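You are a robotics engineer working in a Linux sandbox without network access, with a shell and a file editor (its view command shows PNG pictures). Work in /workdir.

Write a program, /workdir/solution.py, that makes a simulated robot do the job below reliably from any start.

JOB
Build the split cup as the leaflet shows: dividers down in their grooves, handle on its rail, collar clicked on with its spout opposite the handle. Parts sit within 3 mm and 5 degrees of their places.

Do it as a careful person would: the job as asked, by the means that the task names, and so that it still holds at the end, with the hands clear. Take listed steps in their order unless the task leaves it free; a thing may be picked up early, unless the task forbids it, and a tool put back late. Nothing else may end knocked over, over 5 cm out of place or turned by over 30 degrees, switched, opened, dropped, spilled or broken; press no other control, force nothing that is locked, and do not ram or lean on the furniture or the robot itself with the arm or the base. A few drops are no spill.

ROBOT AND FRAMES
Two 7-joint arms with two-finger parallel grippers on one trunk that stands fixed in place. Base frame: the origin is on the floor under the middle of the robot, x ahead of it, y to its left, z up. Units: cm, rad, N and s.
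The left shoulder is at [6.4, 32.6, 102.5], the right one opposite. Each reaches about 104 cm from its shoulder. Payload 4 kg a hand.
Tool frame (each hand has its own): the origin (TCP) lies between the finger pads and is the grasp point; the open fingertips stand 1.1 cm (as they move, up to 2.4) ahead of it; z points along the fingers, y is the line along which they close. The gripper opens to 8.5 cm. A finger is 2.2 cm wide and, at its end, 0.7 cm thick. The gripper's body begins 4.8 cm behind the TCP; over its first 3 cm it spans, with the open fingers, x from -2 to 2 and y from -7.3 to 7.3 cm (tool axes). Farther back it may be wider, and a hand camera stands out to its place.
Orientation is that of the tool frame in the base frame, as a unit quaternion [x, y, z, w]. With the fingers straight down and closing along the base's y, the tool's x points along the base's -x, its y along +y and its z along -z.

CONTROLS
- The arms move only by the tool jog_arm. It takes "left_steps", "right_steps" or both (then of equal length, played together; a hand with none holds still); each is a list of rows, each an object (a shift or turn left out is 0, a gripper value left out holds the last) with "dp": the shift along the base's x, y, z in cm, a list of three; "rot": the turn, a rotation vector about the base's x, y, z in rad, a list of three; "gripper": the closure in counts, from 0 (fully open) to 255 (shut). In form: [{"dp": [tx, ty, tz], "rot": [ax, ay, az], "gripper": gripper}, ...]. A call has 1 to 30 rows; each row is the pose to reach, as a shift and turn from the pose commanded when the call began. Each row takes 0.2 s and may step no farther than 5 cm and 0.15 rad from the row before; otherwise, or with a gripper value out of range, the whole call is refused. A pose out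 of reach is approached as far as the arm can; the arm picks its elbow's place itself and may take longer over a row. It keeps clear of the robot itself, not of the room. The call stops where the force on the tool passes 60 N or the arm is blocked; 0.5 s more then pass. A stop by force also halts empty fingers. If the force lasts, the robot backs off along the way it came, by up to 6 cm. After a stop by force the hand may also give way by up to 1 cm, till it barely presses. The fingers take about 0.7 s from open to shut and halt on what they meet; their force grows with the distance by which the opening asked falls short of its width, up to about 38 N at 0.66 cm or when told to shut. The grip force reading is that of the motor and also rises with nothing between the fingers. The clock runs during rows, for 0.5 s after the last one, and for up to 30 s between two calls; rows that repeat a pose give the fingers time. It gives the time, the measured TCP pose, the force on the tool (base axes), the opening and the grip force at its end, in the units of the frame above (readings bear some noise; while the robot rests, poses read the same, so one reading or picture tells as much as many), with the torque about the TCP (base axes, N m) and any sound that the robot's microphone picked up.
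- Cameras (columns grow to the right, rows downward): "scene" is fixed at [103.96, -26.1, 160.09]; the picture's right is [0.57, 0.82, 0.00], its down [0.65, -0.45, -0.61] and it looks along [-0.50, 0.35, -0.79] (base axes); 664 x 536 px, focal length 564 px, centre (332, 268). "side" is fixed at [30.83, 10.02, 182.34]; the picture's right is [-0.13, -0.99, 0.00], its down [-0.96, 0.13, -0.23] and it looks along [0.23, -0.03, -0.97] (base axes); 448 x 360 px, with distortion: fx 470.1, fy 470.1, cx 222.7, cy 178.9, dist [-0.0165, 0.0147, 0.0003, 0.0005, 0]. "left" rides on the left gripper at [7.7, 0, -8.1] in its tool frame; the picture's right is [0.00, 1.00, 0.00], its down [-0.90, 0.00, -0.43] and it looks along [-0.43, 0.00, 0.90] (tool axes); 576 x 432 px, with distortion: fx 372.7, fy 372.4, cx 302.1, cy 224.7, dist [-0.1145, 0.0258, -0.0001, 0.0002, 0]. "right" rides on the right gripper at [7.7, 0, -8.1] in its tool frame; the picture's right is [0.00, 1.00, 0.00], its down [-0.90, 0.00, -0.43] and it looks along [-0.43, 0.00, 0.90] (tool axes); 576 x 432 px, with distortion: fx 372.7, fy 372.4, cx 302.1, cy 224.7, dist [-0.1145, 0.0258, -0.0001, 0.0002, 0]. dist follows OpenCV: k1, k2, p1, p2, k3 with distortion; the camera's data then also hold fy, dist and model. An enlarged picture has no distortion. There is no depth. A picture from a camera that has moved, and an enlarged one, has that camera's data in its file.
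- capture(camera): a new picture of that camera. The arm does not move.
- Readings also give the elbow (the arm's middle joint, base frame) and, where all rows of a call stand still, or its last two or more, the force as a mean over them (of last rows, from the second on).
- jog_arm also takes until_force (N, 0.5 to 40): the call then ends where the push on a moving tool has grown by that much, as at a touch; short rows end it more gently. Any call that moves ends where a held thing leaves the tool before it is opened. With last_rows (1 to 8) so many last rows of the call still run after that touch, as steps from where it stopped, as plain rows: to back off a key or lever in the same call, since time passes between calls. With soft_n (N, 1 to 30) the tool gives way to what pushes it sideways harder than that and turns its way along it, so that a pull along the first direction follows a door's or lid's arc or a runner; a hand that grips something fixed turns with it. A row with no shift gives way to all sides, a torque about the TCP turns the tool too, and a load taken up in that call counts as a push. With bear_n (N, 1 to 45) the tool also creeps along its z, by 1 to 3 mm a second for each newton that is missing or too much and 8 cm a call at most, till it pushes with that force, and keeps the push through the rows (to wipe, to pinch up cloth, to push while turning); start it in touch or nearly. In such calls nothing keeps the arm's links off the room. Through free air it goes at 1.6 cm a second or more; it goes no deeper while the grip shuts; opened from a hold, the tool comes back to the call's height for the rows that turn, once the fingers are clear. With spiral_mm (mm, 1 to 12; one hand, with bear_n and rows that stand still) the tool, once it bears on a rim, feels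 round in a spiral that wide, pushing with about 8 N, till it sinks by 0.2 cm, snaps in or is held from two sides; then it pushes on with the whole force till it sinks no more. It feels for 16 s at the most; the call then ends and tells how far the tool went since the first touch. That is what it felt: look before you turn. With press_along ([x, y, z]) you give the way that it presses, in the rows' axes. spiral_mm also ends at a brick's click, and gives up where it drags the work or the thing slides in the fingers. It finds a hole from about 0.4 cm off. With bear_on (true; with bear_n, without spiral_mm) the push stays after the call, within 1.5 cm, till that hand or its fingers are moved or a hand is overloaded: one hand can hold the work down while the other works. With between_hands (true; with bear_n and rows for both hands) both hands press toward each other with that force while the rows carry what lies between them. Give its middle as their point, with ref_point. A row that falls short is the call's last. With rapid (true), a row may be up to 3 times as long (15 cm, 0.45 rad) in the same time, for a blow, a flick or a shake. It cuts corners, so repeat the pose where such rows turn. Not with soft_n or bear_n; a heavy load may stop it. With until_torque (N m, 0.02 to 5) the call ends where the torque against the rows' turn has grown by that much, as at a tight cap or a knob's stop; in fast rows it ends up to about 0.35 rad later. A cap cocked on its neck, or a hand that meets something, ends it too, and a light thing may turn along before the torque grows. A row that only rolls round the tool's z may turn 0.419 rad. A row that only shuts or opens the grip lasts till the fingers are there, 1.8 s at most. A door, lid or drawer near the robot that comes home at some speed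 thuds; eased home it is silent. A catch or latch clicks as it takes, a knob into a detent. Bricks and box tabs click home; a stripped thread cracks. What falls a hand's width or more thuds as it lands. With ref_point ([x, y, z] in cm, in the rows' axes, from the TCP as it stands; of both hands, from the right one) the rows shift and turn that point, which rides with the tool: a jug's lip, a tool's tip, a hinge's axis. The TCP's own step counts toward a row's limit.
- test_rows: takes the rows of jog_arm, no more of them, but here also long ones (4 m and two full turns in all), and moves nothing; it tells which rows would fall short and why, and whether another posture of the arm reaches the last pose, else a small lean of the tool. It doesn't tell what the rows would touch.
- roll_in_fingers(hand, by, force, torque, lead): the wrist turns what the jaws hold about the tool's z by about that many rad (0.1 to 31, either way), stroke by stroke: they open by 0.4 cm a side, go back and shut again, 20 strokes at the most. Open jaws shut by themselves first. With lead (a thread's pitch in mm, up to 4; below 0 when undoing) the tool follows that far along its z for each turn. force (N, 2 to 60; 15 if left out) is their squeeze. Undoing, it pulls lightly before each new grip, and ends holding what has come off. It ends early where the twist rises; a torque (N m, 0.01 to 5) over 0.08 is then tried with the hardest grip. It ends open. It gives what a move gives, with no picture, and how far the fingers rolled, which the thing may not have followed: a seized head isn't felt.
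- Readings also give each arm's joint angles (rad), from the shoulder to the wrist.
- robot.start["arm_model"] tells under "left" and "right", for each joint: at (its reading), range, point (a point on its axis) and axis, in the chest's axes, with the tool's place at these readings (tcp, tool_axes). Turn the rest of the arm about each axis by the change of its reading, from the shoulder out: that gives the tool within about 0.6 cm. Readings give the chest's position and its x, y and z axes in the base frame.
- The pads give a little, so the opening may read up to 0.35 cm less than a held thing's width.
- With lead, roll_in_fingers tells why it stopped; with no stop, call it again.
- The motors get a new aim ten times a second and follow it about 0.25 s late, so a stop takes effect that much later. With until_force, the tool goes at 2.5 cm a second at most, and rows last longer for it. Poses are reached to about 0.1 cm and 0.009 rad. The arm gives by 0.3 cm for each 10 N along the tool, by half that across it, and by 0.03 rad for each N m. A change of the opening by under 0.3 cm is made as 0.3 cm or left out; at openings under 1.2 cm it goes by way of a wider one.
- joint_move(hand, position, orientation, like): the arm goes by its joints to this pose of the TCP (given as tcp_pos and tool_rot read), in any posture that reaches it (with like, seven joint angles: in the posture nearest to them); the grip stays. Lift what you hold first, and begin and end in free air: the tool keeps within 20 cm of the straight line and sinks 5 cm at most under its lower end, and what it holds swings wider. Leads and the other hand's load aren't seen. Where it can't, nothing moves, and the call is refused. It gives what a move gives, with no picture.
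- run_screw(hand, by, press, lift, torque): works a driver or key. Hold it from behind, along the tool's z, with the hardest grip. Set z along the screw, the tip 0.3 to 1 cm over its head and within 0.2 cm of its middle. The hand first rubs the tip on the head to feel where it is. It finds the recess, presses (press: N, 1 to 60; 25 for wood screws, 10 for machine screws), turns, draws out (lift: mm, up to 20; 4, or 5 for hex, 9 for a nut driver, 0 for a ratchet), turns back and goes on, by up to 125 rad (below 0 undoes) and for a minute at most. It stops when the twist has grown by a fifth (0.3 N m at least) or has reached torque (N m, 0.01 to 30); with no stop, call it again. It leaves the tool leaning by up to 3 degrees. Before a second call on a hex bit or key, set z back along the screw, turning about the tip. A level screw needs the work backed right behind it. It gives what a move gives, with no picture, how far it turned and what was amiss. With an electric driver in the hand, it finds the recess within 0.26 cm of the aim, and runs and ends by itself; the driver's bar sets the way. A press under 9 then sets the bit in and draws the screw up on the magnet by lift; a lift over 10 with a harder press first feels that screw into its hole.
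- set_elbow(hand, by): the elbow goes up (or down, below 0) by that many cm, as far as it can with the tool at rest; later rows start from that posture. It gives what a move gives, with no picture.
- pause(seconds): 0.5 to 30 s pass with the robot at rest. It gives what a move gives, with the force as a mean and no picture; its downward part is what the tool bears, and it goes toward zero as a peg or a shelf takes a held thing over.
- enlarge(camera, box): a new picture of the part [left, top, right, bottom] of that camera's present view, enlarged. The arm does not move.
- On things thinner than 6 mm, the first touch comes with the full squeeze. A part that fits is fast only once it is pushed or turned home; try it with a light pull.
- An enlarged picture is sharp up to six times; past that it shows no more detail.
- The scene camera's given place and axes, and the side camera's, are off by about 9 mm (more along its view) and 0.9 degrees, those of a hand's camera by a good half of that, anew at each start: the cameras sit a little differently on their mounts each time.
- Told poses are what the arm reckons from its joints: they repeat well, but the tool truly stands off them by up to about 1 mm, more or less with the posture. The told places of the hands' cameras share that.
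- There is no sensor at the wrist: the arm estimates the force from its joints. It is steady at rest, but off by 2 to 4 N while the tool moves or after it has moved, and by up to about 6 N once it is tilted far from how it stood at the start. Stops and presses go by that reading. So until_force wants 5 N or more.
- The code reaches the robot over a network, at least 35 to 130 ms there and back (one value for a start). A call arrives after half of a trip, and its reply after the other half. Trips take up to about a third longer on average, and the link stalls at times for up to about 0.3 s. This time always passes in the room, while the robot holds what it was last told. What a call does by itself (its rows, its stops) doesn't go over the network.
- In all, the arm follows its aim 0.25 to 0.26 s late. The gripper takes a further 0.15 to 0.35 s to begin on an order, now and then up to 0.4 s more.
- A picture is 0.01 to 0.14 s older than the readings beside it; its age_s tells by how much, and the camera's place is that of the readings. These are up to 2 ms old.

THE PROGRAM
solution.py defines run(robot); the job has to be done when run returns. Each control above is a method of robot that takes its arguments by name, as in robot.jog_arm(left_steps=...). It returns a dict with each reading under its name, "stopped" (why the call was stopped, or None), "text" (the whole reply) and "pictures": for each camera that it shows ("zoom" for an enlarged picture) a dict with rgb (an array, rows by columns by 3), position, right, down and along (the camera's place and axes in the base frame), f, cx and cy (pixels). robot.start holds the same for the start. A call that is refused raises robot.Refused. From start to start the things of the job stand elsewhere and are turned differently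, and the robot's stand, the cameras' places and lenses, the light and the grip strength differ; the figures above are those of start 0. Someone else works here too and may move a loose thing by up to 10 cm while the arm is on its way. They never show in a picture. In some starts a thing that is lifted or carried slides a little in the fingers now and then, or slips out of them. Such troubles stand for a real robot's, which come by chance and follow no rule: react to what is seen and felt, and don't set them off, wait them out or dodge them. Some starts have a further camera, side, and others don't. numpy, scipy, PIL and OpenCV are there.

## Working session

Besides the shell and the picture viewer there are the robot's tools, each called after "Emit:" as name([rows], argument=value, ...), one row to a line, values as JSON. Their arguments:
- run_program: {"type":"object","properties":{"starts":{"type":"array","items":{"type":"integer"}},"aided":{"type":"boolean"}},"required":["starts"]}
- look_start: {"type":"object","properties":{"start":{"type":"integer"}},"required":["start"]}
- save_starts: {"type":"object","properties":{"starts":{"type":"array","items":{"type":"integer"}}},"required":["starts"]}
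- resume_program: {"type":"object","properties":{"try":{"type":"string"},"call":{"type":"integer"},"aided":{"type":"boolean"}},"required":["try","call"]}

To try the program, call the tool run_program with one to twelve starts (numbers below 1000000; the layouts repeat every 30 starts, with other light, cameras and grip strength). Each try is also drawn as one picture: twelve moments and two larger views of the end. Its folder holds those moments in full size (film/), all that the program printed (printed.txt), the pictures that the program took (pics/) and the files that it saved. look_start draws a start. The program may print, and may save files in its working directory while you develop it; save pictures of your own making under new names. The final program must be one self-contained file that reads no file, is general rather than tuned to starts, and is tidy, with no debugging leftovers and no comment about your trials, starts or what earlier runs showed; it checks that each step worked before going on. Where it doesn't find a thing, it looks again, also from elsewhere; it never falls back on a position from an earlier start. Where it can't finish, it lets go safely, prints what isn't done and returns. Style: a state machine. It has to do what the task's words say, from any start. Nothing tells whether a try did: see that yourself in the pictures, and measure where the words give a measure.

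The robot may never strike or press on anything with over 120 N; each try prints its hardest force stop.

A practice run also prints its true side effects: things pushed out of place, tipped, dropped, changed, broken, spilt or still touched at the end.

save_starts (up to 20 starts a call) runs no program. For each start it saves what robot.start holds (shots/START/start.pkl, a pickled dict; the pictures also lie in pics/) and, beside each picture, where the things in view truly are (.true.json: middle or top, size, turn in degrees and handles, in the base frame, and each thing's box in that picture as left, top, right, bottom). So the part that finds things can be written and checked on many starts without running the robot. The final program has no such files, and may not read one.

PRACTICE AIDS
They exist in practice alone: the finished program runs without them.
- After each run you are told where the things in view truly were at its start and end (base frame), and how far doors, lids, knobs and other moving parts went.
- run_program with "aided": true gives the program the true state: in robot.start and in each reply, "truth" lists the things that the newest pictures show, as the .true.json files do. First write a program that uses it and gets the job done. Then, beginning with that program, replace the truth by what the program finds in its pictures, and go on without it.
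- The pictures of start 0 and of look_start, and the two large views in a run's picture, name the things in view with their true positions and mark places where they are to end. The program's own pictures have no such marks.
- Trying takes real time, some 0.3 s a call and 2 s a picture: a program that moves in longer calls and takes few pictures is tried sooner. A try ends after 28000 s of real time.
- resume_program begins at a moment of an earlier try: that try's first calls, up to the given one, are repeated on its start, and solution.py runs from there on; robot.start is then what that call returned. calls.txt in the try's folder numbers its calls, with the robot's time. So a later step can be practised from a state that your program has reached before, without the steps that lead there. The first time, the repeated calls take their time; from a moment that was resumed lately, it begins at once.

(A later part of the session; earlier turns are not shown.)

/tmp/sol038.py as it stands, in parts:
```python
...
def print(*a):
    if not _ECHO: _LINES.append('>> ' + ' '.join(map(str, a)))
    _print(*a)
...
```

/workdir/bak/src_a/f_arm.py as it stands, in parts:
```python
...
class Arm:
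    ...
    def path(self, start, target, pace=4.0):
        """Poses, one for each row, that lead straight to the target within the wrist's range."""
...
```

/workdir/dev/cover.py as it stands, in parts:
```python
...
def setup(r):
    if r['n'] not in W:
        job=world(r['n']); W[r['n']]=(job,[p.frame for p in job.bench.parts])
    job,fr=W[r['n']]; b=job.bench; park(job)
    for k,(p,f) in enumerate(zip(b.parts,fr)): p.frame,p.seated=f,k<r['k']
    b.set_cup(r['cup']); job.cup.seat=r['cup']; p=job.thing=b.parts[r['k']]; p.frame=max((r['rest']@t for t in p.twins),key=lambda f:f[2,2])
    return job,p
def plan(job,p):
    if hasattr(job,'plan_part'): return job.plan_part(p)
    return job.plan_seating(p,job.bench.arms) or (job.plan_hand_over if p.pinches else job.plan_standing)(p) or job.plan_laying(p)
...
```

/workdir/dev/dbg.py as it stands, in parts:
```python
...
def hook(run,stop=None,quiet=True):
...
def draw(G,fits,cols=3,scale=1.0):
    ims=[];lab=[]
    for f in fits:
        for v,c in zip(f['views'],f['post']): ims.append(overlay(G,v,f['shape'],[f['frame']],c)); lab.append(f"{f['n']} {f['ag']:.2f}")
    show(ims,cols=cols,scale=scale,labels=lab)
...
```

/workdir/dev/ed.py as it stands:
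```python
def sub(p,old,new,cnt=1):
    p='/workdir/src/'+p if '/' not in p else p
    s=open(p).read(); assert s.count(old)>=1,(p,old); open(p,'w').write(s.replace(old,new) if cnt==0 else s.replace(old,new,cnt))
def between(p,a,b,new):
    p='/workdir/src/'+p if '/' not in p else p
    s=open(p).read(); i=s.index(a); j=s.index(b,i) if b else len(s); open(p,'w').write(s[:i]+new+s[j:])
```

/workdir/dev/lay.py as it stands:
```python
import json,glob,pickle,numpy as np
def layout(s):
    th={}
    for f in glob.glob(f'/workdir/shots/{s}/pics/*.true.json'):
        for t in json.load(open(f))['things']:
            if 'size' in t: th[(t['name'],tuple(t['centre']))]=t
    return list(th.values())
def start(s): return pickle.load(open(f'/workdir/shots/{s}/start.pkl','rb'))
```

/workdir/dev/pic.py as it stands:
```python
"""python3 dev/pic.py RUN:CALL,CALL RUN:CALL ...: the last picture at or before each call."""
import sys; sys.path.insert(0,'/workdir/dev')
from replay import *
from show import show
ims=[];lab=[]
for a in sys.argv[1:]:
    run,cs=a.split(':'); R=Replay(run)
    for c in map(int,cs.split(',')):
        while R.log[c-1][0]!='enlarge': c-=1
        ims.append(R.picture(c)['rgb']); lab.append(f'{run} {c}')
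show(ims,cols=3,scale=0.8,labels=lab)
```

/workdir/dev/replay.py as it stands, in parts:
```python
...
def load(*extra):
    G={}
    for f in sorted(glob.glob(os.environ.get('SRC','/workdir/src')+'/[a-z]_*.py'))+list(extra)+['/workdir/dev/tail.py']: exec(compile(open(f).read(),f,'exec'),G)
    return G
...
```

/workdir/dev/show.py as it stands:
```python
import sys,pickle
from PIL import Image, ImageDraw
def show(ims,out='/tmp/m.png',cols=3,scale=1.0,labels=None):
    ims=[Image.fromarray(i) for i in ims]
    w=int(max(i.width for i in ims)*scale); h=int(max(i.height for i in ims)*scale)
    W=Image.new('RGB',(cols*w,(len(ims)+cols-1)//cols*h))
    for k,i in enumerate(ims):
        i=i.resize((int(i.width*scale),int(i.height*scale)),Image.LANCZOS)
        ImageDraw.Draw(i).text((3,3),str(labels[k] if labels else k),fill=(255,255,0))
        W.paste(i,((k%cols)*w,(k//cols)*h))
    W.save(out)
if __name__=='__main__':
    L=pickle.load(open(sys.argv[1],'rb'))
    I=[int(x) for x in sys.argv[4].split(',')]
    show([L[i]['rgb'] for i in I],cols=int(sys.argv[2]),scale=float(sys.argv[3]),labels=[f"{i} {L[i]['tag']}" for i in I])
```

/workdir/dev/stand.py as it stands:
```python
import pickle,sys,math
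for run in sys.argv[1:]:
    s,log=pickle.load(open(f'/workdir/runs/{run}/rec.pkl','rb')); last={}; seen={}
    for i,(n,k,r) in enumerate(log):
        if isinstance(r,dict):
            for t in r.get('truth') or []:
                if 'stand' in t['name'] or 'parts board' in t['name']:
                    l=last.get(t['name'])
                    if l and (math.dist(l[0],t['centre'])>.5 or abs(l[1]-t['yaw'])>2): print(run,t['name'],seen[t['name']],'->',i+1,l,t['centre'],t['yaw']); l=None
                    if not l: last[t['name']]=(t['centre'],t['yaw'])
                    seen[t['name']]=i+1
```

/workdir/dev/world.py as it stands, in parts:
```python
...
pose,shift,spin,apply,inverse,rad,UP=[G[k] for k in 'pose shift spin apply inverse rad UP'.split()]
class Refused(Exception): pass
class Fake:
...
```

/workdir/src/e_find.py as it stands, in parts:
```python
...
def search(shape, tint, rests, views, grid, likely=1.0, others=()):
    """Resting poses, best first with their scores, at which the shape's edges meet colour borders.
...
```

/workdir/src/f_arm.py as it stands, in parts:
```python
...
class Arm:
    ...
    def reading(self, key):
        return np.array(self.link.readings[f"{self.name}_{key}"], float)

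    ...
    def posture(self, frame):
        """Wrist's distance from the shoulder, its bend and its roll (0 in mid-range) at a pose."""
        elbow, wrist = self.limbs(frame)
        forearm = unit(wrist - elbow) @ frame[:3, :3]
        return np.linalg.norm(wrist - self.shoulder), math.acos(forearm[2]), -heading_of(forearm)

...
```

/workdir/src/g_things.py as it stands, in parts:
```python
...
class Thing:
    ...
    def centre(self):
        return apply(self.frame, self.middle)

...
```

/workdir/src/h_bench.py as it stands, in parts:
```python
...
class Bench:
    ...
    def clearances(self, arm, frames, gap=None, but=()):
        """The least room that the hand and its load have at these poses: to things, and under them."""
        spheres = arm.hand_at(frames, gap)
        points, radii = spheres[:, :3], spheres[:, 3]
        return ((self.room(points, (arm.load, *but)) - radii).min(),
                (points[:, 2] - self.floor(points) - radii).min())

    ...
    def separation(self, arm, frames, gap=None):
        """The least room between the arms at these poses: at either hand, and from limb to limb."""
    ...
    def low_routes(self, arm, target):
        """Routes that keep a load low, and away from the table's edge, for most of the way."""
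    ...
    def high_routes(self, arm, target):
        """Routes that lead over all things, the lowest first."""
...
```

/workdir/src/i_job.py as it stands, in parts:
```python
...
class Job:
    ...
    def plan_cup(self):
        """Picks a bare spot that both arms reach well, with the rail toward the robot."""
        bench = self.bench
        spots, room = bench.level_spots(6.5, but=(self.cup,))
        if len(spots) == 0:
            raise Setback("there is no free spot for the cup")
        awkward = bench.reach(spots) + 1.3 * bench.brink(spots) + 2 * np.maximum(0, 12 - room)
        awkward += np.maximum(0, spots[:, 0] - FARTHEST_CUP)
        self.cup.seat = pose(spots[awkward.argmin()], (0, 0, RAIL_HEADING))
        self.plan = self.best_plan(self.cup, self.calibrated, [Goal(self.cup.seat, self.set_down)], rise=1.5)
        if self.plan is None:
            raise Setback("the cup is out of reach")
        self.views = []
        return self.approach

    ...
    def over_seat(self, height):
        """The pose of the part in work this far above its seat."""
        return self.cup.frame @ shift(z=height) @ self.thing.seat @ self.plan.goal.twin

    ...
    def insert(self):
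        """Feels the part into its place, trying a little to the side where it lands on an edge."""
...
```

View /tmp/m.png

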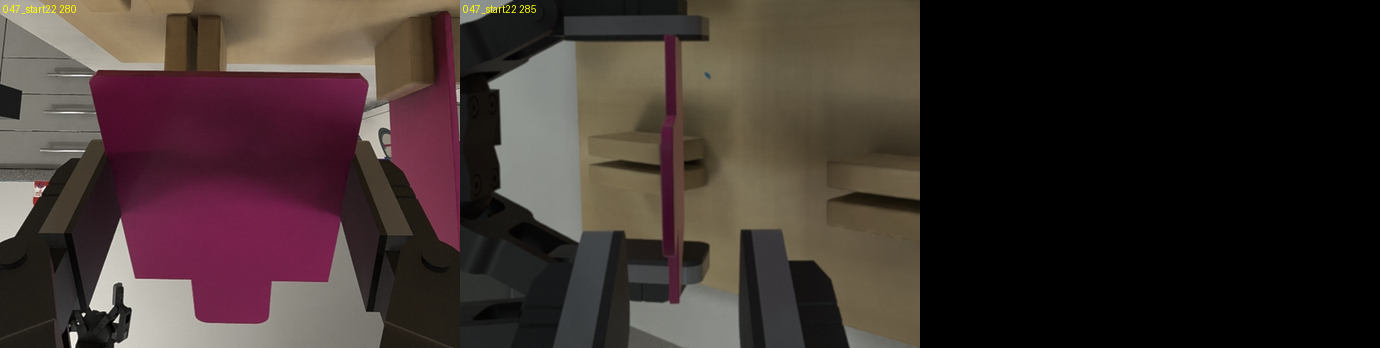

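```bash
cd /workdir && cat dev/replay.py; cat dev/dbg.py; cat src/b_shape.py
```

```text
"""Replays a recorded try against the present sources (as long as the calls stay the same)."""
import os,pickle,glob,sys,numpy as np
from PIL import Image
class Refused(Exception): pass
class End(BaseException): pass
class Replay:
    replay=True; Refused=Refused
    def __init__(s,run,stop=None):
        run=sorted(glob.glob(f'/workdir/runs/{run}*'),key=len)[0]
        s.start,s.log=pickle.load(open(run+'/rec.pkl','rb')); s.i=0; s.stop=stop
        n=sum(len(r['pictures']) for _,_,r in s.log if isinstance(r,dict))
        s.files=sorted(glob.glob(run+'/pics/*.png'),key=lambda f:int(f.split('/')[-1].split('_')[0]))[-n:] if n else []; k=0
        for _,_,r in s.log:
            if isinstance(r,dict):
                for p in r['pictures'].values(): p['file']=s.files[k]; k+=1
    def picture(s,n):
        p=list(s.log[n-1][2]['pictures'].values())[0]; return {**p,'rgb':np.array(Image.open(p['file']).convert('RGB'))}
    def readings(s,n):
        return next((r for _,_,r in s.log[:n][::-1] if isinstance(r,dict) and 't' in r),s.start)
    def __getattr__(s,name):
        def f(**kw):
            if s.i>=len(s.log) or s.i==s.stop: raise End('end')
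            if s.log[s.i][0]!=name and os.environ.get('LOOSE'):
                if name=='jog_arm': return {**s.readings(s.i),'pictures':{}}
                if name=='test_rows': return {'text':'every row is in reach','pictures':{}}
                j=s.i
                while j<len(s.log)-1 and s.log[j][0]!=name: j+=1
                if j-s.i<=2: s.i=j
            n,k,r=s.log[s.i]; s.i+=1
            if n!=name: raise End(f'diverged at call {s.i}: {name} for {n}')
            if isinstance(r,str): raise Refused(r)
            return {**r,'pictures':{c:s.picture(s.i) for c in r['pictures']}}
        return f
def load(*extra):
    G={}
    for f in sorted(glob.glob(os.environ.get('SRC','/workdir/src')+'/[a-z]_*.py'))+list(extra)+['/workdir/dev/tail.py']: exec(compile(open(f).read(),f,'exec'),G)
    return G
if __name__=='__main__':
    G=load(*sys.argv[3:])
    try: G['run'](Replay(sys.argv[1],int(sys.argv[2]) if len(sys.argv)>2 else None))
    except End as e: print(e)
"""python3 dev/dbg.py RUN CALL: replays up to CALL, and hooks fit() to keep its arguments."""
import sys; sys.path.insert(0,'/workdir/dev')
from replay import *
from show import show
import cv2,io,contextlib,copy
def hook(run,stop=None,quiet=True):
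    G=load(); fits=[]; f0=G['fit']
    def fit(shape,views,guess,*a,**k):
        pre=[(v.told.copy(),v.mount.error.copy()) for v in views]
        r=f0(shape,views,guess,*a,**k)
        fits.append(dict(n=G['_REC'].n,shape=shape,views=list(views),guess=guess,a=a,k=k,frame=r[0],ag=r[1],pre=pre,post=[v.camera.copy() for v in views])); return r
    G['fit']=fit; R=Replay(run,stop); J=G['Job']; i0=J.__init__
    def init(s,robot): i0(s,robot); G['job']=s
    J.__init__=init
    buf=io.StringIO()
    try:
        with contextlib.redirect_stdout(buf) if quiet else contextlib.nullcontext(): G['run'](R)
    except End as e: print(e)
    G['fit']=f0; G['out']=buf.getvalue()
    return G,fits
def overlay(G,view,shape,frames,cam=None,groups=None):
    im=view.rgb.astype(np.uint8).copy(); told=view.told
    if cam is not None: view.told=cam@np.linalg.inv(view.mount.error)
    for frame,col in zip(frames,((0,255,0),(255,0,0),(0,0,255))):
      for e in shape:
        p,n,i=G['visible_edges'](e,frame,view)
        for q in view.project(G['apply'](frame,p)): cv2.circle(im,(int(round(q[0]*16)),int(round(q[1]*16))),20,col,-1,cv2.LINE_AA,4)
    view.told=told
    return im
def draw(G,fits,cols=3,scale=1.0):
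    ims=[];lab=[]
    for f in fits:
        for v,c in zip(f['views'],f['post']): ims.append(overlay(G,v,f['shape'],[f['frame']],c)); lab.append(f"{f['n']} {f['ag']:.2f}")
    show(ims,cols=cols,scale=scale,labels=lab)
if __name__=='__main__':
    ns=[int(x) for x in sys.argv[2].split(',')]
    G,fits=hook(sys.argv[1],max(ns))
    draw(G,[[f for f in fits if f['n']==n][-1] for n in ns],cols=int(sys.argv[3]) if len(sys.argv)>3 else 3,scale=float(sys.argv[4]) if len(sys.argv)>4 else 1.0)
# ---------------------------------------------------------------- shapes

class Shape:
    """A thing as convex solids, which hide what lies behind them, and sampled edges."""

    def __init__(self, channel=(0.33, 0.34, 0.33), outline_only=False):
        self.channel = np.array(channel, np.float32)
        self.outline_only = outline_only
        self.solids = []
        self.planes = np.zeros((0, 8, 4))
        self.points = np.zeros((0, 3))
        self.tangents = np.zeros((0, 3))
        self.dark_sides = np.zeros((0, 3))
        self.radii = np.zeros(0)
        self.groups = np.zeros(0, int)

    def solid(self, corners):
        corners = np.array(corners, float)
        planes = np.unique(ConvexHull(corners).equations.round(6), axis=0)
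        self.solids.append(corners)
        self.planes = np.concatenate([self.planes, np.resize(planes, (1, 8, 4))])

    def box(self, xs, ys, zs):
        self.solid(list(itertools.product(xs, ys, zs)))

    def tube(self, radii, zs, start=0.0, end=2 * math.pi, pieces=24):
        for a, b in itertools.pairwise(np.linspace(start, end, pieces + 1)):
            self.solid([toward(t) * r + UP * z for t in (a, b) for r in radii for z in zs])

    def samples(self, points, tangents, dark_sides, radius, group):
        self.points = np.vstack([self.points, points])
        self.tangents = np.vstack([self.tangents, np.broadcast_to(tangents, points.shape)])
        self.dark_sides = np.vstack([self.dark_sides, np.broadcast_to(dark_sides, points.shape)])
        self.radii = np.r_[self.radii, np.full(len(points), radius)]
        self.groups = np.r_[self.groups, np.full(len(points), group)]

    def line(self, a, b, count, radius=0.0, group=0, dark_side=(0, 0, 0)):
        """A straight edge; `radius` is that of its rounding, about the line from a to b."""
        a, b = np.array(a, float), np.array(b, float)
        share = (np.arange(count)[:, None] + 1) / (count + 1)
        self.samples(a + (b - a) * share, unit(b - a), dark_side, radius, group)

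    def arc(self, r, z, count, start=0.0, end=2 * math.pi, group=0, dark_side=0):
        """A round edge; dark_side is 1 where it is darker outside, -1 inside, 0 either."""
        t = start + (end - start) * (np.arange(count) + 0.5) / count
        radial = np.c_[np.cos(t), np.sin(t), np.zeros(count)]
        self.samples(radial * r + UP * z, np.cross(UP, radial), radial * dark_side, 0.0, group)

    def prism(self, outline, along, counts, radius=0.0):
        """The edges of a closed outline swept by the vector `along`."""
        outline = np.array(outline, float)
        for a, b, count in zip(outline, np.roll(outline, -1, 0), counts):
            self.line(a, b, count, radius)
            self.line(a + along, b + along, count, radius)
            self.line(a, a + along, round(np.linalg.norm(along) * 2.5), radius)

    def crossed(self, eye, points, until):
        """Whether each ray from eye to its point, up to that share of its length, meets a solid."""
        normals, offsets = self.planes[..., :3].reshape(-1, 3), self.planes[..., 3].ravel()
        start = normals @ eye + offsets
        rate = (points - eye) @ normals.T
        rate[np.abs(rate) < 1e-9] = 1e-9
        cut = -start / rate
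        grid = (len(points), len(self.planes), 8)
        enter = np.where(rate < 0, cut, 0.0).reshape(grid).max(2)
        leave = np.where(rate > 0, cut, np.inf).reshape(grid).min(2)
        return (enter < np.minimum(leave, np.reshape(until, (-1, 1)))).any(1)

    def distance(self, points):
        """Distance of each point from the nearest solid (a lower bound; negative inside)."""
        normals, offsets = self.planes[..., :3].reshape(-1, 3), self.planes[..., 3].ravel()
        by_faces = (points @ normals.T + offsets).reshape(len(points), -1, 8).max(2)
        low, high = np.array([(solid.min(0), solid.max(0)) for solid in self.solids]).swapaxes(0, 1)
        by_box = np.linalg.norm(points[:, None] - np.clip(points[:, None], low, high), axis=2)
        return np.where(by_box > 0, np.maximum(by_faces, by_box), by_faces).min(1)

    def corners(self):
        return np.concatenate(self.solids)
```

```bash
cd /workdir && cat > /tmp/t1.py <<'E'
import sys,os; sys.path.insert(0,'/workdir/dev')
os.environ['SRC']='/workdir/bak/src_n'
import replay,dbg
from dbg import *
_l=replay.load
dbg.load=lambda: _l('/workdir/dev/inject_div.py')
G,fits=hook('047_start22',285)
fs=[f for f in fits if f['n']==285]
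for f in fs:
    print(f['ag'],[len(G['visible_edges'](f['shape'][0],f['frame'],v)[0]) for v in f['views']])
draw(G,fs[:1],cols=2)
f=fs[0]; v=f['views'][-1]
for b in range(len(v.blockers)):
    keep=v.blockers; v.blockers=keep[:b]+keep[b+1:]
    print(b,len(G['visible_edges'](f['shape'][0],f['frame'],v)[0])); v.blockers=keep
for spans in ((0.4,0.2,0.1),(0.8,0.4,0.2,0.1)):
    fr,a=G['fit'](f['shape'],[v],f['guess'],G['LOOSE'],spans); print(a,G['mdesc'](np.linalg.inv(f['guess'])@fr))
E
time python3 /tmp/t1.py
```

```text
end
0.5929203539823009 [67, 46]
0.0 [46]
0 46
1 53
2 46
3 46
4 46
5 46
6 46
7 46
8 46
0.0 t [0. 0. 0.] r [ 0. -0.  0.]
0.8979591836734694 t [ 0.1   0.48 -0.04] r [ 0.22  0.39 -0.12]
real	1m32.479s
user	1m54.194s
sys	0m0.427s
```

View /tmp/m.png

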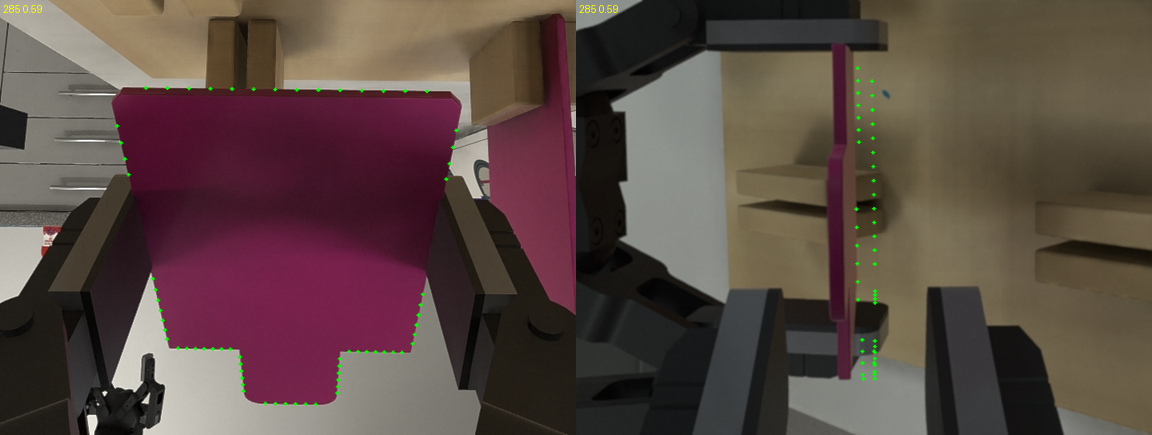

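```bash
cd /workdir && grep -n ">>" runs/047_start20/notes.txt | head -8; n=$(grep -n "no clear way" runs/047_start20/notes.txt | sed -n 1p | cut -d: -f1); sed -n "$((n-14)),$((n+24))p" runs/047_start20/notes.txt | cut -c1-230; grep -c "no clear way" runs/0[34]*/notes.txt | grep -v ":0"; grep -c "untangle" runs/0[34]*/notes.txt | grep -v ":0"
```

```text
150:>> setback in align: the pink divider has slipped out of the fingers
199:>> setback in align: no clear way for the right arm to [63.  4. 98.]
218:>> setback in align: no clear way for the right arm to [63.  4. 98.]
236:>> setback in align: no clear way for the right arm to [63.  4. 98.]
241:>> setback in survey: no clear way for the left arm to [ 43.   3. 113.]
262:>> setback in align: no clear way for the right arm to [63.  4. 98.]
280:>> setback in align: no clear way for the right arm to [63.  4. 98.]
285:>> setback in survey: no clear way for the left arm to [ 43.   3. 113.]
[236] route None
[239] route None
[241] loose pink divider 1.0 [64.11 27.42 77.07] yaw -93.7 tilt 70.3 <off [ 0.04  0.12 -0.04] 0.3 true tilt 70>
[241] STATE approach pink divider t 356.8
[241] plan right 3.61 grasp t [ 0.    0.32 10.63] r [ 118.71 -118.71   16.68] 2.6 goal [62.86  3.66 76.4 ] yaw 65.6 tilt 0.0 align
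[242] route None
[243] route None
[246] route None
[248] before grasp 0.45 t [0.05 0.01 0.03] r [ 0.01  0.02 -0.08] <off [ 0.01  0.07 -0.02] 0.2 true tilt 70>
[249] STATE pick pink divider t 368.9
[251] gripped 2.61 31.7 [ 0.1 -0.3 -0.2] t [-0.08 -0.    0.01] r [-0.33  0.15  0.03]
[252] lifted 2.61 [-1.4  2.  -2.2]
[252] STATE align pink divider t 375.4
[252] 
>> setback in align: no clear way for the right arm to [63.  4. 98.]
[252] STATE recover pink divider t 375.4
[252] STATE survey pink divider t 375.4
[253] untangle left [-0.63  0.05 -0.23  1.7   0.01  1.4   2.31]
[256] route None
[260] route None
[263] route None
[265] rim 0.3745384216308594 [60.4   4.6  84.55]
[265] STATE inspect pink divider t 393.4
[266] route None
[269] route None
[272] route None
[274] inspect 1.0 [60.52  4.72 76.  ] yaw -114.4 tilt 0.0
[274] mount left t [ 0.41 -0.49  0.76] r [-0.04  0.45  0.03] - [60.51  4.73 76.  ] yaw -114.3 tilt 0.0 <off [0.08 0.01 0.05] -0.3 true tilt 0>
[274] STATE choose pink divider t 401.0
[274] STATE align pink divider t 401.0
[274] untangle left [ 0.7   0.7  -0.1   1.05  0.33  1.39  1.57]
[277] route None
[278] 
>> setback in align: no clear way for the right arm to [63.  4. 98.]
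[278] STATE recover pink divider t 418.6
[278] STATE survey pink divider t 418.6
[280] route None
[284] route None
[287] route None
runs/038_start43/notes.txt:1
runs/043_start14/notes.txt:1
runs/043_start7/notes.txt:1
runs/047_start20/notes.txt:28
runs/038_start43/notes.txt:1
runs/047_start20/notes.txt:33
runs/047_start22/notes.txt:26
```

```bash
cd /workdir/dev && cat world.py; cat cover.py; cat covstat.py; ls
```

```text
"""A Job for each layout, built from the saved truth, with a kinematic stand-in for the robot."""
import os; os.environ['OMP_NUM_THREADS']=os.environ['OPENBLAS_NUM_THREADS']='1'
import sys,math,numpy as np; sys.path.insert(0,'/workdir/dev')
from replay import load
from lay import start,layout
from scipy.spatial.transform import Rotation as Rot
G=load(); G['note']=lambda *a:None
pose,shift,spin,apply,inverse,rad,UP=[G[k] for k in 'pose shift spin apply inverse rad UP'.split()]
class Refused(Exception): pass
class Fake:
    Refused=Refused
    def __init__(s,n):
        s.start=start(n); s.r={k:v for k,v in s.start.items() if k not in('pictures','arm_model')}; s.r.update(text='',stopped=None); s.rows=[]
    def place(s,arm,f):
        h=arm.name; s.r={**s.r,h+'_tcp_pos':f[:3,3],h+'_tool_rot':Rot.from_matrix(f[:3,:3]).as_quat(),h+'_elbow':arm.limbs(f)[0],h+'_joint angles':[0]*6+[arm.side*arm.posture(f)[2]]}
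        arm.link.readings=s.r
    def joint_move(s,hand,position,orientation,like):
        s.place(s.arms[hand],G['tool_down'](position,0)); return s.r
    def test_rows(s,**k): return {'text':'every row is in reach'}
    def set_elbow(s,**k): return s.r
    def jog_arm(s,**k):
        for h in('left','right'):
            a=s.arms[h]; f0=a.frame
            for row in k.get(h+'_steps',[]):
                f=pose(turn=row.get('rot',(0,0,0)))@f0; f[:3,3]=f0[:3,3]+row.get('dp',0); s.rows.append(f)
                if 'gripper' in row: s.r={**s.r,h+'_finger_gap':float(np.interp(-row['gripper'],(-255,-240,-200,-100,0),(0,0.56,1.85,5.24,8.52)))}
            if h+'_steps' in k: s.place(a,f)
        return s.r
def world(n):
    L=layout(n); g=lambda k:[t for t in L if k in t['name']]
    R=Fake(n); job=G['Job'](R); b=job.bench; R.arms={a.name:a for a in b.arms}; job.R=R
    D=[t for t in g('divider') if 'stand' not in t['name']]; c=np.mean([t['centre'] for t in D],0)
    b.table=76.0; b.edge=round((c[0]-12-44)/5)*5+44.1; foot=b.edge+23.4
    nrm=np.array([-0.87,0,0.493]); b.leaflet=(nrm,-nrm@[foot,0,76])
    cup=g('white split')[0]; b.set_cup(pose([*cup['centre'][:2],76],UP*rad(cup['yaw'])))
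    B=g('parts board'); B=(B[0]['centre'][:2],B[0]['yaw']) if B else ([b.edge+12.5,c[1]-47],-90)
    job.boards=[pose([c[0]-0.25,c[1],76],UP*rad(D[0]['yaw'])),pose([*B[0],76],UP*rad(B[1]))]
    b.grid=G['Grid']((b.edge,-60),(foot,60),0.5); P=np.stack([b.grid.x,b.grid.y,0*b.grid.x],-1)
    b.wood=np.any([(np.abs(apply(inverse(f),P)[...,:2])<(12.1,9.1)).all(-1) for f in job.boards],0)
    for col in('teal','pink'):
        for p,t in zip([d for d in b.dividers if d.tint==col],sorted(g(col),key=lambda t:t['centre'][0])): p.frame=pose([*t['centre'][:2],76.9],UP*rad(t['yaw']))
    b.slots=[d.frame.copy() for d in b.dividers]
    h=g('handle')[0]; b.handle.frame=shift(*h['centre'][:2])@b.handle.resting(spin(z=rad(h['yaw']))@spin(x=rad(90*(h['centre'][2]<78.3))),h['foot_top_z'][0])
    h=g('collar')[0]; b.collar.frame=shift(*h['centre'][:2])@b.collar.resting(spin(z=rad(h['yaw']+180)),76.9)
    job.calibrated=list(b.arms); job.thing=job.cup; park(job)
    job.plan_cup(); b.set_cup(job.cup.seat)
    return job
def park(job):
    for a in job.bench.arms:
        a.load=None; a.aim=job.bench.parking(a); job.R.place(a,a.aim); a.grip(8.52)
def take(job,part,plan):
    """Puts the fake arm where it is after the pick."""
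    b,a=job.bench,plan.arm; a.grip(plan.grasp.width)
    a.load,a.grasp,a.taken_from,a.least_gap,a.in_hand=part,plan.grasp,part.frame,0,inverse(plan.grasp.held)
    a.aim=shift(z=b.lift_height(part,part.frame))@part.frame@plan.grasp.frame; job.R.place(a,a.aim); part.frame=a.aim@a.in_hand
def carry(job,part,plan):
    """The part's poses, row by row, on its way to the seat."""
    job.thing,job.plan=part,plan; f0=part.frame; take(job,part,plan); a=plan.arm; job.R.rows=[a.aim]
    try: job.bench.travel(a,job.over_seat(part.entry+G['ABOVE'])@inverse(a.in_hand)); return [f@a.in_hand for f in job.R.rows]
    finally: part.frame=f0; park(job)
def seat(job,part): part.seated=True; job.bench.set_cup(job.cup.frame)
if __name__=='__main__':
    for n in map(int,sys.argv[1:]) if len(sys.argv)>1 else range(30):
        job=world(n); b=job.bench; out=f"{n:2d} edge {b.edge:.0f} cup +{job.cup.frame[0,3]-b.edge:.1f} y {job.cup.frame[1,3]:.0f} {job.plan.cost:.1f}|"
        for p in b.parts:
            pl=job.plan_seating(p,b.arms)
            if pl:
                try: rows=carry(job,p,pl); x=[f[0,3]-b.edge for f in rows]; out+=f" {pl.arm.name[0]}{pl.cost:.1f} w{pl.grasp.width:.1f} n{len(rows)} x{np.mean(x):.0f}|"
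                except G['Setback']: out+=' NOWAY|'
            else: out+=' NONE|'
            seat(job,p)
        try: job.plan_press()
        except G['Setback']: out+=' NOPRESS'
        print(out,flush=True)
"""python3 dev/cover.py OUT STEP IN...: which rest poses the planner can deal with."""
from world import *
import pickle,time,collections
W={}
def setup(r):
    if r['n'] not in W:
        job=world(r['n']); W[r['n']]=(job,[p.frame for p in job.bench.parts])
    job,fr=W[r['n']]; b=job.bench; park(job)
    for k,(p,f) in enumerate(zip(b.parts,fr)): p.frame,p.seated=f,k<r['k']
    b.set_cup(r['cup']); job.cup.seat=r['cup']; p=job.thing=b.parts[r['k']]; p.frame=max((r['rest']@t for t in p.twins),key=lambda f:f[2,2])
    return job,p
def plan(job,p):
    if hasattr(job,'plan_part'): return job.plan_part(p)
    return job.plan_seating(p,job.bench.arms) or (job.plan_hand_over if p.pinches else job.plan_standing)(p) or job.plan_laying(p)
def kind(job,p,pl):
    if pl is None: return 'NONE'
    if hasattr(pl.goal,'then'): return pl.goal.then.__name__
    return 'align' if pl.goal.twin is not None else 'hand_over' if pl.grasp in p.pinches else 'set_down'
if __name__=='__main__':
    R=sum((pickle.load(open(f,'rb')) for f in sys.argv[3:]),[])[::int(sys.argv[2])]; out=[]
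    for r in R:
        job,p=setup(r); t0=time.time(); ks=[]
        if p.centre[2]<75: continue
        for _ in range(3):
            pl=plan(job,p); ks.append(kind(job,p,pl))
            if len(ks)==1 and pl: r['grasp']=(pl.grasp.width,pl.grasp.frame,pl.cost)
            if ks[-1] not in('set_down','slide'): break
            p.frame=pl.goal.frame
        r['kind']='>'.join(ks); r['time']=time.time()-t0; out.append(r); pickle.dump(out,open(sys.argv[1],'wb'))
from world import *
import pickle,collections
np.set_printoptions(suppress=True,precision=1,linewidth=170)
R=sum((pickle.load(open(f,'rb')) for f in sys.argv[1:]),[])
for name,ks in(('div',range(4)),('handle',[4])):
    S=[r for r in R if r['k'] in ks]; C=collections.Counter(r['kind'] for r in S)
    print(name,len(S),{k:f"{v} ({100*v/len(S):.0f}%, {np.mean([r['time'] for r in S if r['kind']==k]):.1f}s)" for k,v in C.most_common()})
    print('  ',collections.Counter((r['kind'].split('>')[0],round(r['grasp'][0],1)) for r in S if 'grasp' in r).most_common())
ba.py
base.py
brief.sh
build.sh
calls.py
cmpyaw.py
coarse.py
collar_views.pkl
collaryaw.py
covdraw.py
cover.py
covstat.py
cuproute.py
cupx.py
cupyaw.py
dbg.py
drops.py
ed.py
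fake.py
firstloose.py
forceslide.py
geo2.py
geo3.py
geo_cup.py
geo_parts.py
inhand.py
inject.py
inject_div.py
joints.py
lay.py
lib.py
mkresume.py
mont.py
moved.py
moves.py
phstat.py
phys.py
pic.py
planall.py
ps.py
reall.sh
relerr.py
replay.py
resume.py
resume15.py
resurvey.py
rows.py
sb.py
show.py
stand.py
surv.py
tail.py
tidy.py
world.py
x_geo.py
x_survey.py
```

```bash
cd /workdir && cat > /tmp/t2.py <<'E'
import sys,os; sys.path.insert(0,'/workdir/dev')
os.environ['SRC']='/workdir/bak/src_n'
import replay,dbg
from dbg import *
_l=replay.load
dbg.load=lambda: _l('/workdir/dev/inject_div.py')
G,fits=hook('047_start20',252)
job=G['job']; b=job.bench; a=job.plan.arm; part=job.thing
print([ (j,np.round(r,2)) for j,r in enumerate(job.link.robot.start['arm_model']['right']['range'])])
t=job.over_seat(part.entry+3)@np.linalg.inv(a.in_hand)
print(a.aim.round(2),t.round(2),a.posture(a.aim),a.posture(t),a.reading('joint angles'))
m=lambda fr: np.array([*b.clearances(a,fr),b.separation(a,fr)[0]])
print(m([a.aim]),m([t]))
for r in b.low_routes(a,t)[:4]+list(b.high_routes(a,t)):
    legs=a.legs(r,1.5); P=np.array([a.posture(f) for l in legs for f in l])
    print(len(r),np.min([m(l) for l in legs],0),P.min(0),P.max(0))
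E
time python3 /tmp/t2.py
```

```text
end
[(0, array([-3.05,  3.05])), (1, array([-2.2,  2.2])), (2, array([-3.05,  3.05])), (3, array([0.03, 2.53])), (4, array([-3.05,  3.05])), (5, array([-2.04,  2.04])), (6, array([-3.05,  3.05]))]
[[-0.58  0.07  0.81 54.22]
 [ 0.01  1.   -0.08 28.18]
 [-0.81 -0.04 -0.58 86.18]
 [ 0.    0.    0.    1.  ]] [[ 0.88 -0.41  0.25 62.56]
 [-0.4  -0.91 -0.11  3.79]
 [ 0.28  0.   -0.96 98.14]
 [ 0.    0.    0.    1.  ]] (np.float64(68.17811859249635), 1.1326996472085, -1.398709387403334) (np.float64(68.53546315758942), 1.4010808526685732, 1.151118792238447) [ 1.07  1.24 -0.44  0.81  1.45  1.29  1.32]
[0.95 2.77 6.54] [ 1.56 11.45 28.45]
6 [-0.87 -0.67  5.99] [58.68  0.77 -1.5 ] [75.66  1.77  1.17]
6 [-0.11 -0.67  5.99] [57.65  0.79 -1.5 ] [74.12  1.78  1.25]
6 [-0.11 -0.67  5.99] [60.32  0.84 -1.5 ] [76.33  1.78  1.22]
5 [-0.76  2.77  5.99] [58.68  0.77 -1.5 ] [75.66  1.77  1.15]
3 [0.46 4.23 1.98] [65.73  1.11 -1.5 ] [68.58  1.4   1.15]
5 [0.47 3.82 0.96] [68.23  1.14 -2.22] [72.3   1.74  1.15]
3 [0.59 4.18 0.13] [66.3   1.14 -1.57] [69.14  1.4   1.15]
5 [0.65 4.18 0.13] [68.23  1.14 -2.22] [72.3   1.74  1.15]
3 [ 0.95  4.21 -0.42] [67.96  1.14 -1.7 ] [70.4   1.52  1.15]
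5 [ 0.95  4.21 -0.42] [68.23  1.14 -2.22] [72.3   1.8   1.15]
3 [ 0.95  4.23 -0.42] [68.23  1.14 -1.86] [72.3   1.74  1.15]
5 [ 0.95  4.23 -0.42] [68.23  1.14 -2.22] [72.34  1.89  1.15]
5 [ 0.95  4.21 -0.42] [66.94  1.14 -2.37] [70.4   1.62  1.18]
5 [ 0.95  4.21 -0.42] [55.34  1.14 -2.37] [70.4   1.52  1.18]
real	1m22.712s
user	1m49.707s
sys	0m0.332s
```

```bash
cd /workdir/dev && cat > flow.py <<'E'
"""python3 flow.py OUT STEP OFFSET IN...: runs the state machine kinematically from each rest pose, with perfect sight."""
from cover import *
import re
Job,Bench,Arm=G['Job'],G['Bench'],G['Arm']
def limits(a,f):
    s,b,r=a.posture(f); return s<73.3 and b<2.03 and abs(r)<3.04
def test_rows(s,**k):
    (h,rows),=k.items(); a=s.arms[h[:-6]]; f0=a.frame
    for row in rows:
        f=pose(turn=row['rot'])@f0; f[:3,3]=f0[:3,3]+row['dp']
        if not limits(a,f): return {'text':'short'}
    return {'text':'every row is in reach'}
Fake.test_rows=test_rows
def joint_move(s,hand,position,orientation,like):
    s.untangled=True; raise Refused('no way')
Fake.joint_move=joint_move
_jog=Fake.jog_arm
def jog(s,**k):
    for h in('left','right'):
        a=s.arms[h]; f0=a.frame
        for i,row in enumerate(k.get(h+'_steps',[])):
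            f=pose(turn=row.get('rot',(0,0,0)))@f0; f[:3,3]=f0[:3,3]+row.get('dp',0)
            if 'dp' in row and not limits(a,f):
                r=_jog(s,**{h+'_steps':k[h+'_steps'][:i] or [{}]}); return {**r,'text':'out of reach'}
    return _jog(s,**k)
Fake.jog_arm=jog
Bench.view=lambda *a,**k:None
Job.confirm=lambda *a:None
Job.measure_held=lambda *a:None
Job.measure_loose=lambda *a:True
Job.sight_cup=lambda *a:None
_feel=Arm.feel
def feel(s,t,force,pace=0.5):
    if pace==0.15: return True
    return _feel(s,t,force,pace)
Arm.feel=feel
def flow(job,p):
    state,trail=job.locate,[]; job.R.untangled=False
    costs=[(g,g.cost) for g in (*p.grasps,*p.pinches,*p.end_pinches,*p.touches)]
    try:
        while state.__name__!='insert':
            if state.__name__ in('slide','set_down','hand_over','align'): trail.append(state.__name__)
            if len(trail)>5: return trail+['LOOP']
            state=state()
    except G['Setback'] as e: trail.append('FAIL '+state.__name__+': '+re.sub(r'\[.*|teal |pink |left |right ','',str(e)))
    finally:
        for g,c in costs: g.cost=c
        p.missed=None
    return trail
if __name__=='__main__':
    R=sum((pickle.load(open(f,'rb')) for f in sys.argv[4:]),[])[int(sys.argv[3])::int(sys.argv[2])]; out=[]
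    for r in R:
        if os.environ.get('ONLY') and not re.search(os.environ['ONLY'],r['kind']): continue
        job,p=setup(r); t0=time.time()
        if p.centre[2]<75: continue
        r['kind']='>'.join(flow(job,p)); r['time']=time.time()-t0; out.append(r); pickle.dump(out,open(sys.argv[1],'wb'))
E
cat > flowstat.py <<'E'
import pickle,sys,collections,numpy as np
R=sum((pickle.load(open(f,'rb')) for f in sys.argv[1:]),[])
for name,ks in(('div',range(4)),('handle',[4]),('collar',[5])):
    S=[r for r in R if r['k'] in ks]; print(name,len(S))
    for k,v in collections.Counter(r['kind'] for r in S).most_common(): print(f"   {v:4d} {100*v/len(S):5.1f}% {np.mean([r['time'] for r in S if r['kind']==k]):5.1f}s {k}")
E
python3 - <<'E'
import pickle,collections
for f in 'a0 a1 b0 b1 c0 c1 d0 d1'.split():
    R=pickle.load(open(f'/tmp/ph/{f}.pkl','rb')); print(f,len(R),collections.Counter(r['k'] for r in R),list(R[0]))
E
(timeout 560 python3 flow.py /tmp/ph/f0.pkl 6 0 /tmp/ph/b0.pkl & timeout 560 python3 flow.py /tmp/ph/f1.pkl 6 0 /tmp/ph/b1.pkl; wait); python3 flowstat.py /tmp/ph/f?.pkl
```

```text
a0 1170 Counter({0: 240, 1: 240, 2: 240, 3: 240, 4: 210}) ['n', 'k', 'cup', 'rows', 'at', 'rest', 'edge']
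a1 1200 Counter({0: 240, 1: 240, 2: 240, 3: 240, 4: 240}) ['n', 'k', 'cup', 'rows', 'at', 'rest', 'edge']
b0 2220 Counter({0: 450, 1: 450, 2: 450, 3: 450, 4: 420}) ['n', 'k', 'cup', 'rows', 'at', 'rest', 'edge']
b1 2220 Counter({0: 450, 1: 450, 2: 450, 3: 450, 4: 420}) ['n', 'k', 'cup', 'rows', 'at', 'rest', 'edge']
c0 244 Counter({3: 51, 2: 50, 0: 49, 1: 49, 4: 45}) ['n', 'k', 'cup', 'rows', 'at', 'rest', 'edge', 'grasp', 'kind', 'time']
c1 242 Counter({0: 50, 2: 50, 1: 49, 3: 49, 4: 44}) ['n', 'k', 'cup', 'rows', 'at', 'rest', 'edge', 'grasp', 'kind', 'time']
d0 244 Counter({3: 51, 2: 50, 0: 49, 1: 49, 4: 45}) ['n', 'k', 'cup', 'rows', 'at', 'rest', 'edge', 'grasp', 'kind', 'time']
d1 242 Counter({0: 50, 2: 50, 1: 49, 3: 49, 4: 44}) ['n', 'k', 'cup', 'rows', 'at', 'rest', 'edge', 'grasp', 'kind', 'time']
div 572
    490  85.7%   0.8s FAIL pick: the fingers did not close on the divider
     58  10.1%   6.6s slide>FAIL pick: the fingers did not close on the divider
     19   3.3%   1.9s FAIL locate: the divider cannot be taken as it lies
      5   0.9%   1.0s FAIL approach: joint_move was refused: no way
handle 131
    127  96.9%   1.3s FAIL pick: the fingers did not close on the handle
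      4   3.1%   3.1s FAIL approach: joint_move was refused: no way
collar 0
```

```bash
cd /workdir/dev && python3 - <<'E'
from ed import *
sub('/workdir/dev/flow.py',"def flow(job,p):","""_grip=Arm.grip
def grip(s,gap):
    pl=CUR[0].plan if CUR else None
    if pl and pl.arm is s and sys._getframe(1).f_code.co_name=='pick': gap=max(gap,pl.grasp.width)
    _grip(s,gap)
Arm.grip=grip; CUR=[]
def flow(job,p):
    CUR[:]=[job]""")
E
(timeout 570 python3 flow.py /tmp/ph/f0.pkl 8 0 /tmp/ph/b0.pkl & timeout 570 python3 flow.py /tmp/ph/f1.pkl 8 0 /tmp/ph/b1.pkl; wait); python3 flowstat.py /tmp/ph/f?.pkl
```

```text
div 177
     80  45.2%   6.7s hand_over>align
     58  32.8%   1.9s align
     15   8.5%  11.7s slide>hand_over>align
     12   6.8%  14.2s set_down>hand_over>align
      6   3.4%   1.4s FAIL locate: the divider cannot be taken as it lies
      2   1.1%  11.0s hand_over>FAIL hand_over: no clear way for the arm to 
      1   0.6%   1.2s FAIL approach: joint_move was refused: no way
      1   0.6%   2.2s hand_over>align>FAIL align: joint_move was refused: no way
      1   0.6%   3.9s align>FAIL align: no clear way for the arm to 
      1   0.6%   1.1s hand_over>align>FAIL align: no clear way for the arm to 
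handle 38
     20  52.6%   3.4s set_down>align
     15  39.5%   0.5s align
      3   7.9%   6.2s set_down>set_down>align
collar 0
```

```bash
cd /workdir && python3 dev/stand.py 043_start2 043_start101 043_start14 047_start14; python3 dev/pic.py 047_start14:240,256,309,328
```

```text
043_start2 divider stand 328 -> 329 ([65.9, 41.6, 77.6], -87.0) [69.2, 47.2, 77.6] -102.0
043_start14 divider stand 242 -> 243 ([56.4, 33.1, 77.6], -89.0) [52.9, 30.2, 77.6] -63.0
043_start14 divider stand 320 -> 321 ([52.9, 30.2, 77.6], -63.0) [53.7, 30.4, 77.6] -60.0
043_start14 divider stand 552 -> 553 ([53.7, 30.4, 77.6], -60.0) [53.6, 31.1, 77.6] -59.0
047_start14 divider stand 247 -> 248 ([56.4, 33.1, 77.6], -89.0) [55.0, 28.4, 77.6] -97.0
047_start14 divider stand 263 -> 264 ([55.0, 28.4, 77.6], -97.0) [54.4, 28.6, 77.6] -97.0
047_start14 divider stand 264 -> 265 ([54.4, 28.6, 77.6], -97.0) [53.4, 28.3, 77.6] -96.0
047_start14 divider stand 318 -> 319 ([53.4, 28.3, 77.6], -96.0) [52.5, 23.3, 77.6] -109.0
047_start14 divider stand 336 -> 337 ([52.5, 23.3, 77.6], -109.0) [50.4, 23.5, 77.6] -107.0
047_start14 divider stand 458 -> 459 ([50.4, 23.5, 77.6], -107.0) [49.9, 23.7, 77.6] -108.0
047_start14 divider stand 496 -> 497 ([49.9, 23.7, 77.6], -108.0) [49.7, 24.3, 77.6] -109.0
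047_start14 divider stand 608 -> 609 ([49.7, 24.3, 77.6], -109.0) [48.0, 25.9, 77.6] -115.0
047_start14 divider stand 623 -> 624 ([48.0, 25.9, 77.6], -115.0) [46.9, 27.3, 77.6] -113.0
047_start14 divider stand 624 -> 625 ([46.9, 27.3, 77.6], -113.0) [46.3, 27.1, 77.6] -114.0
```

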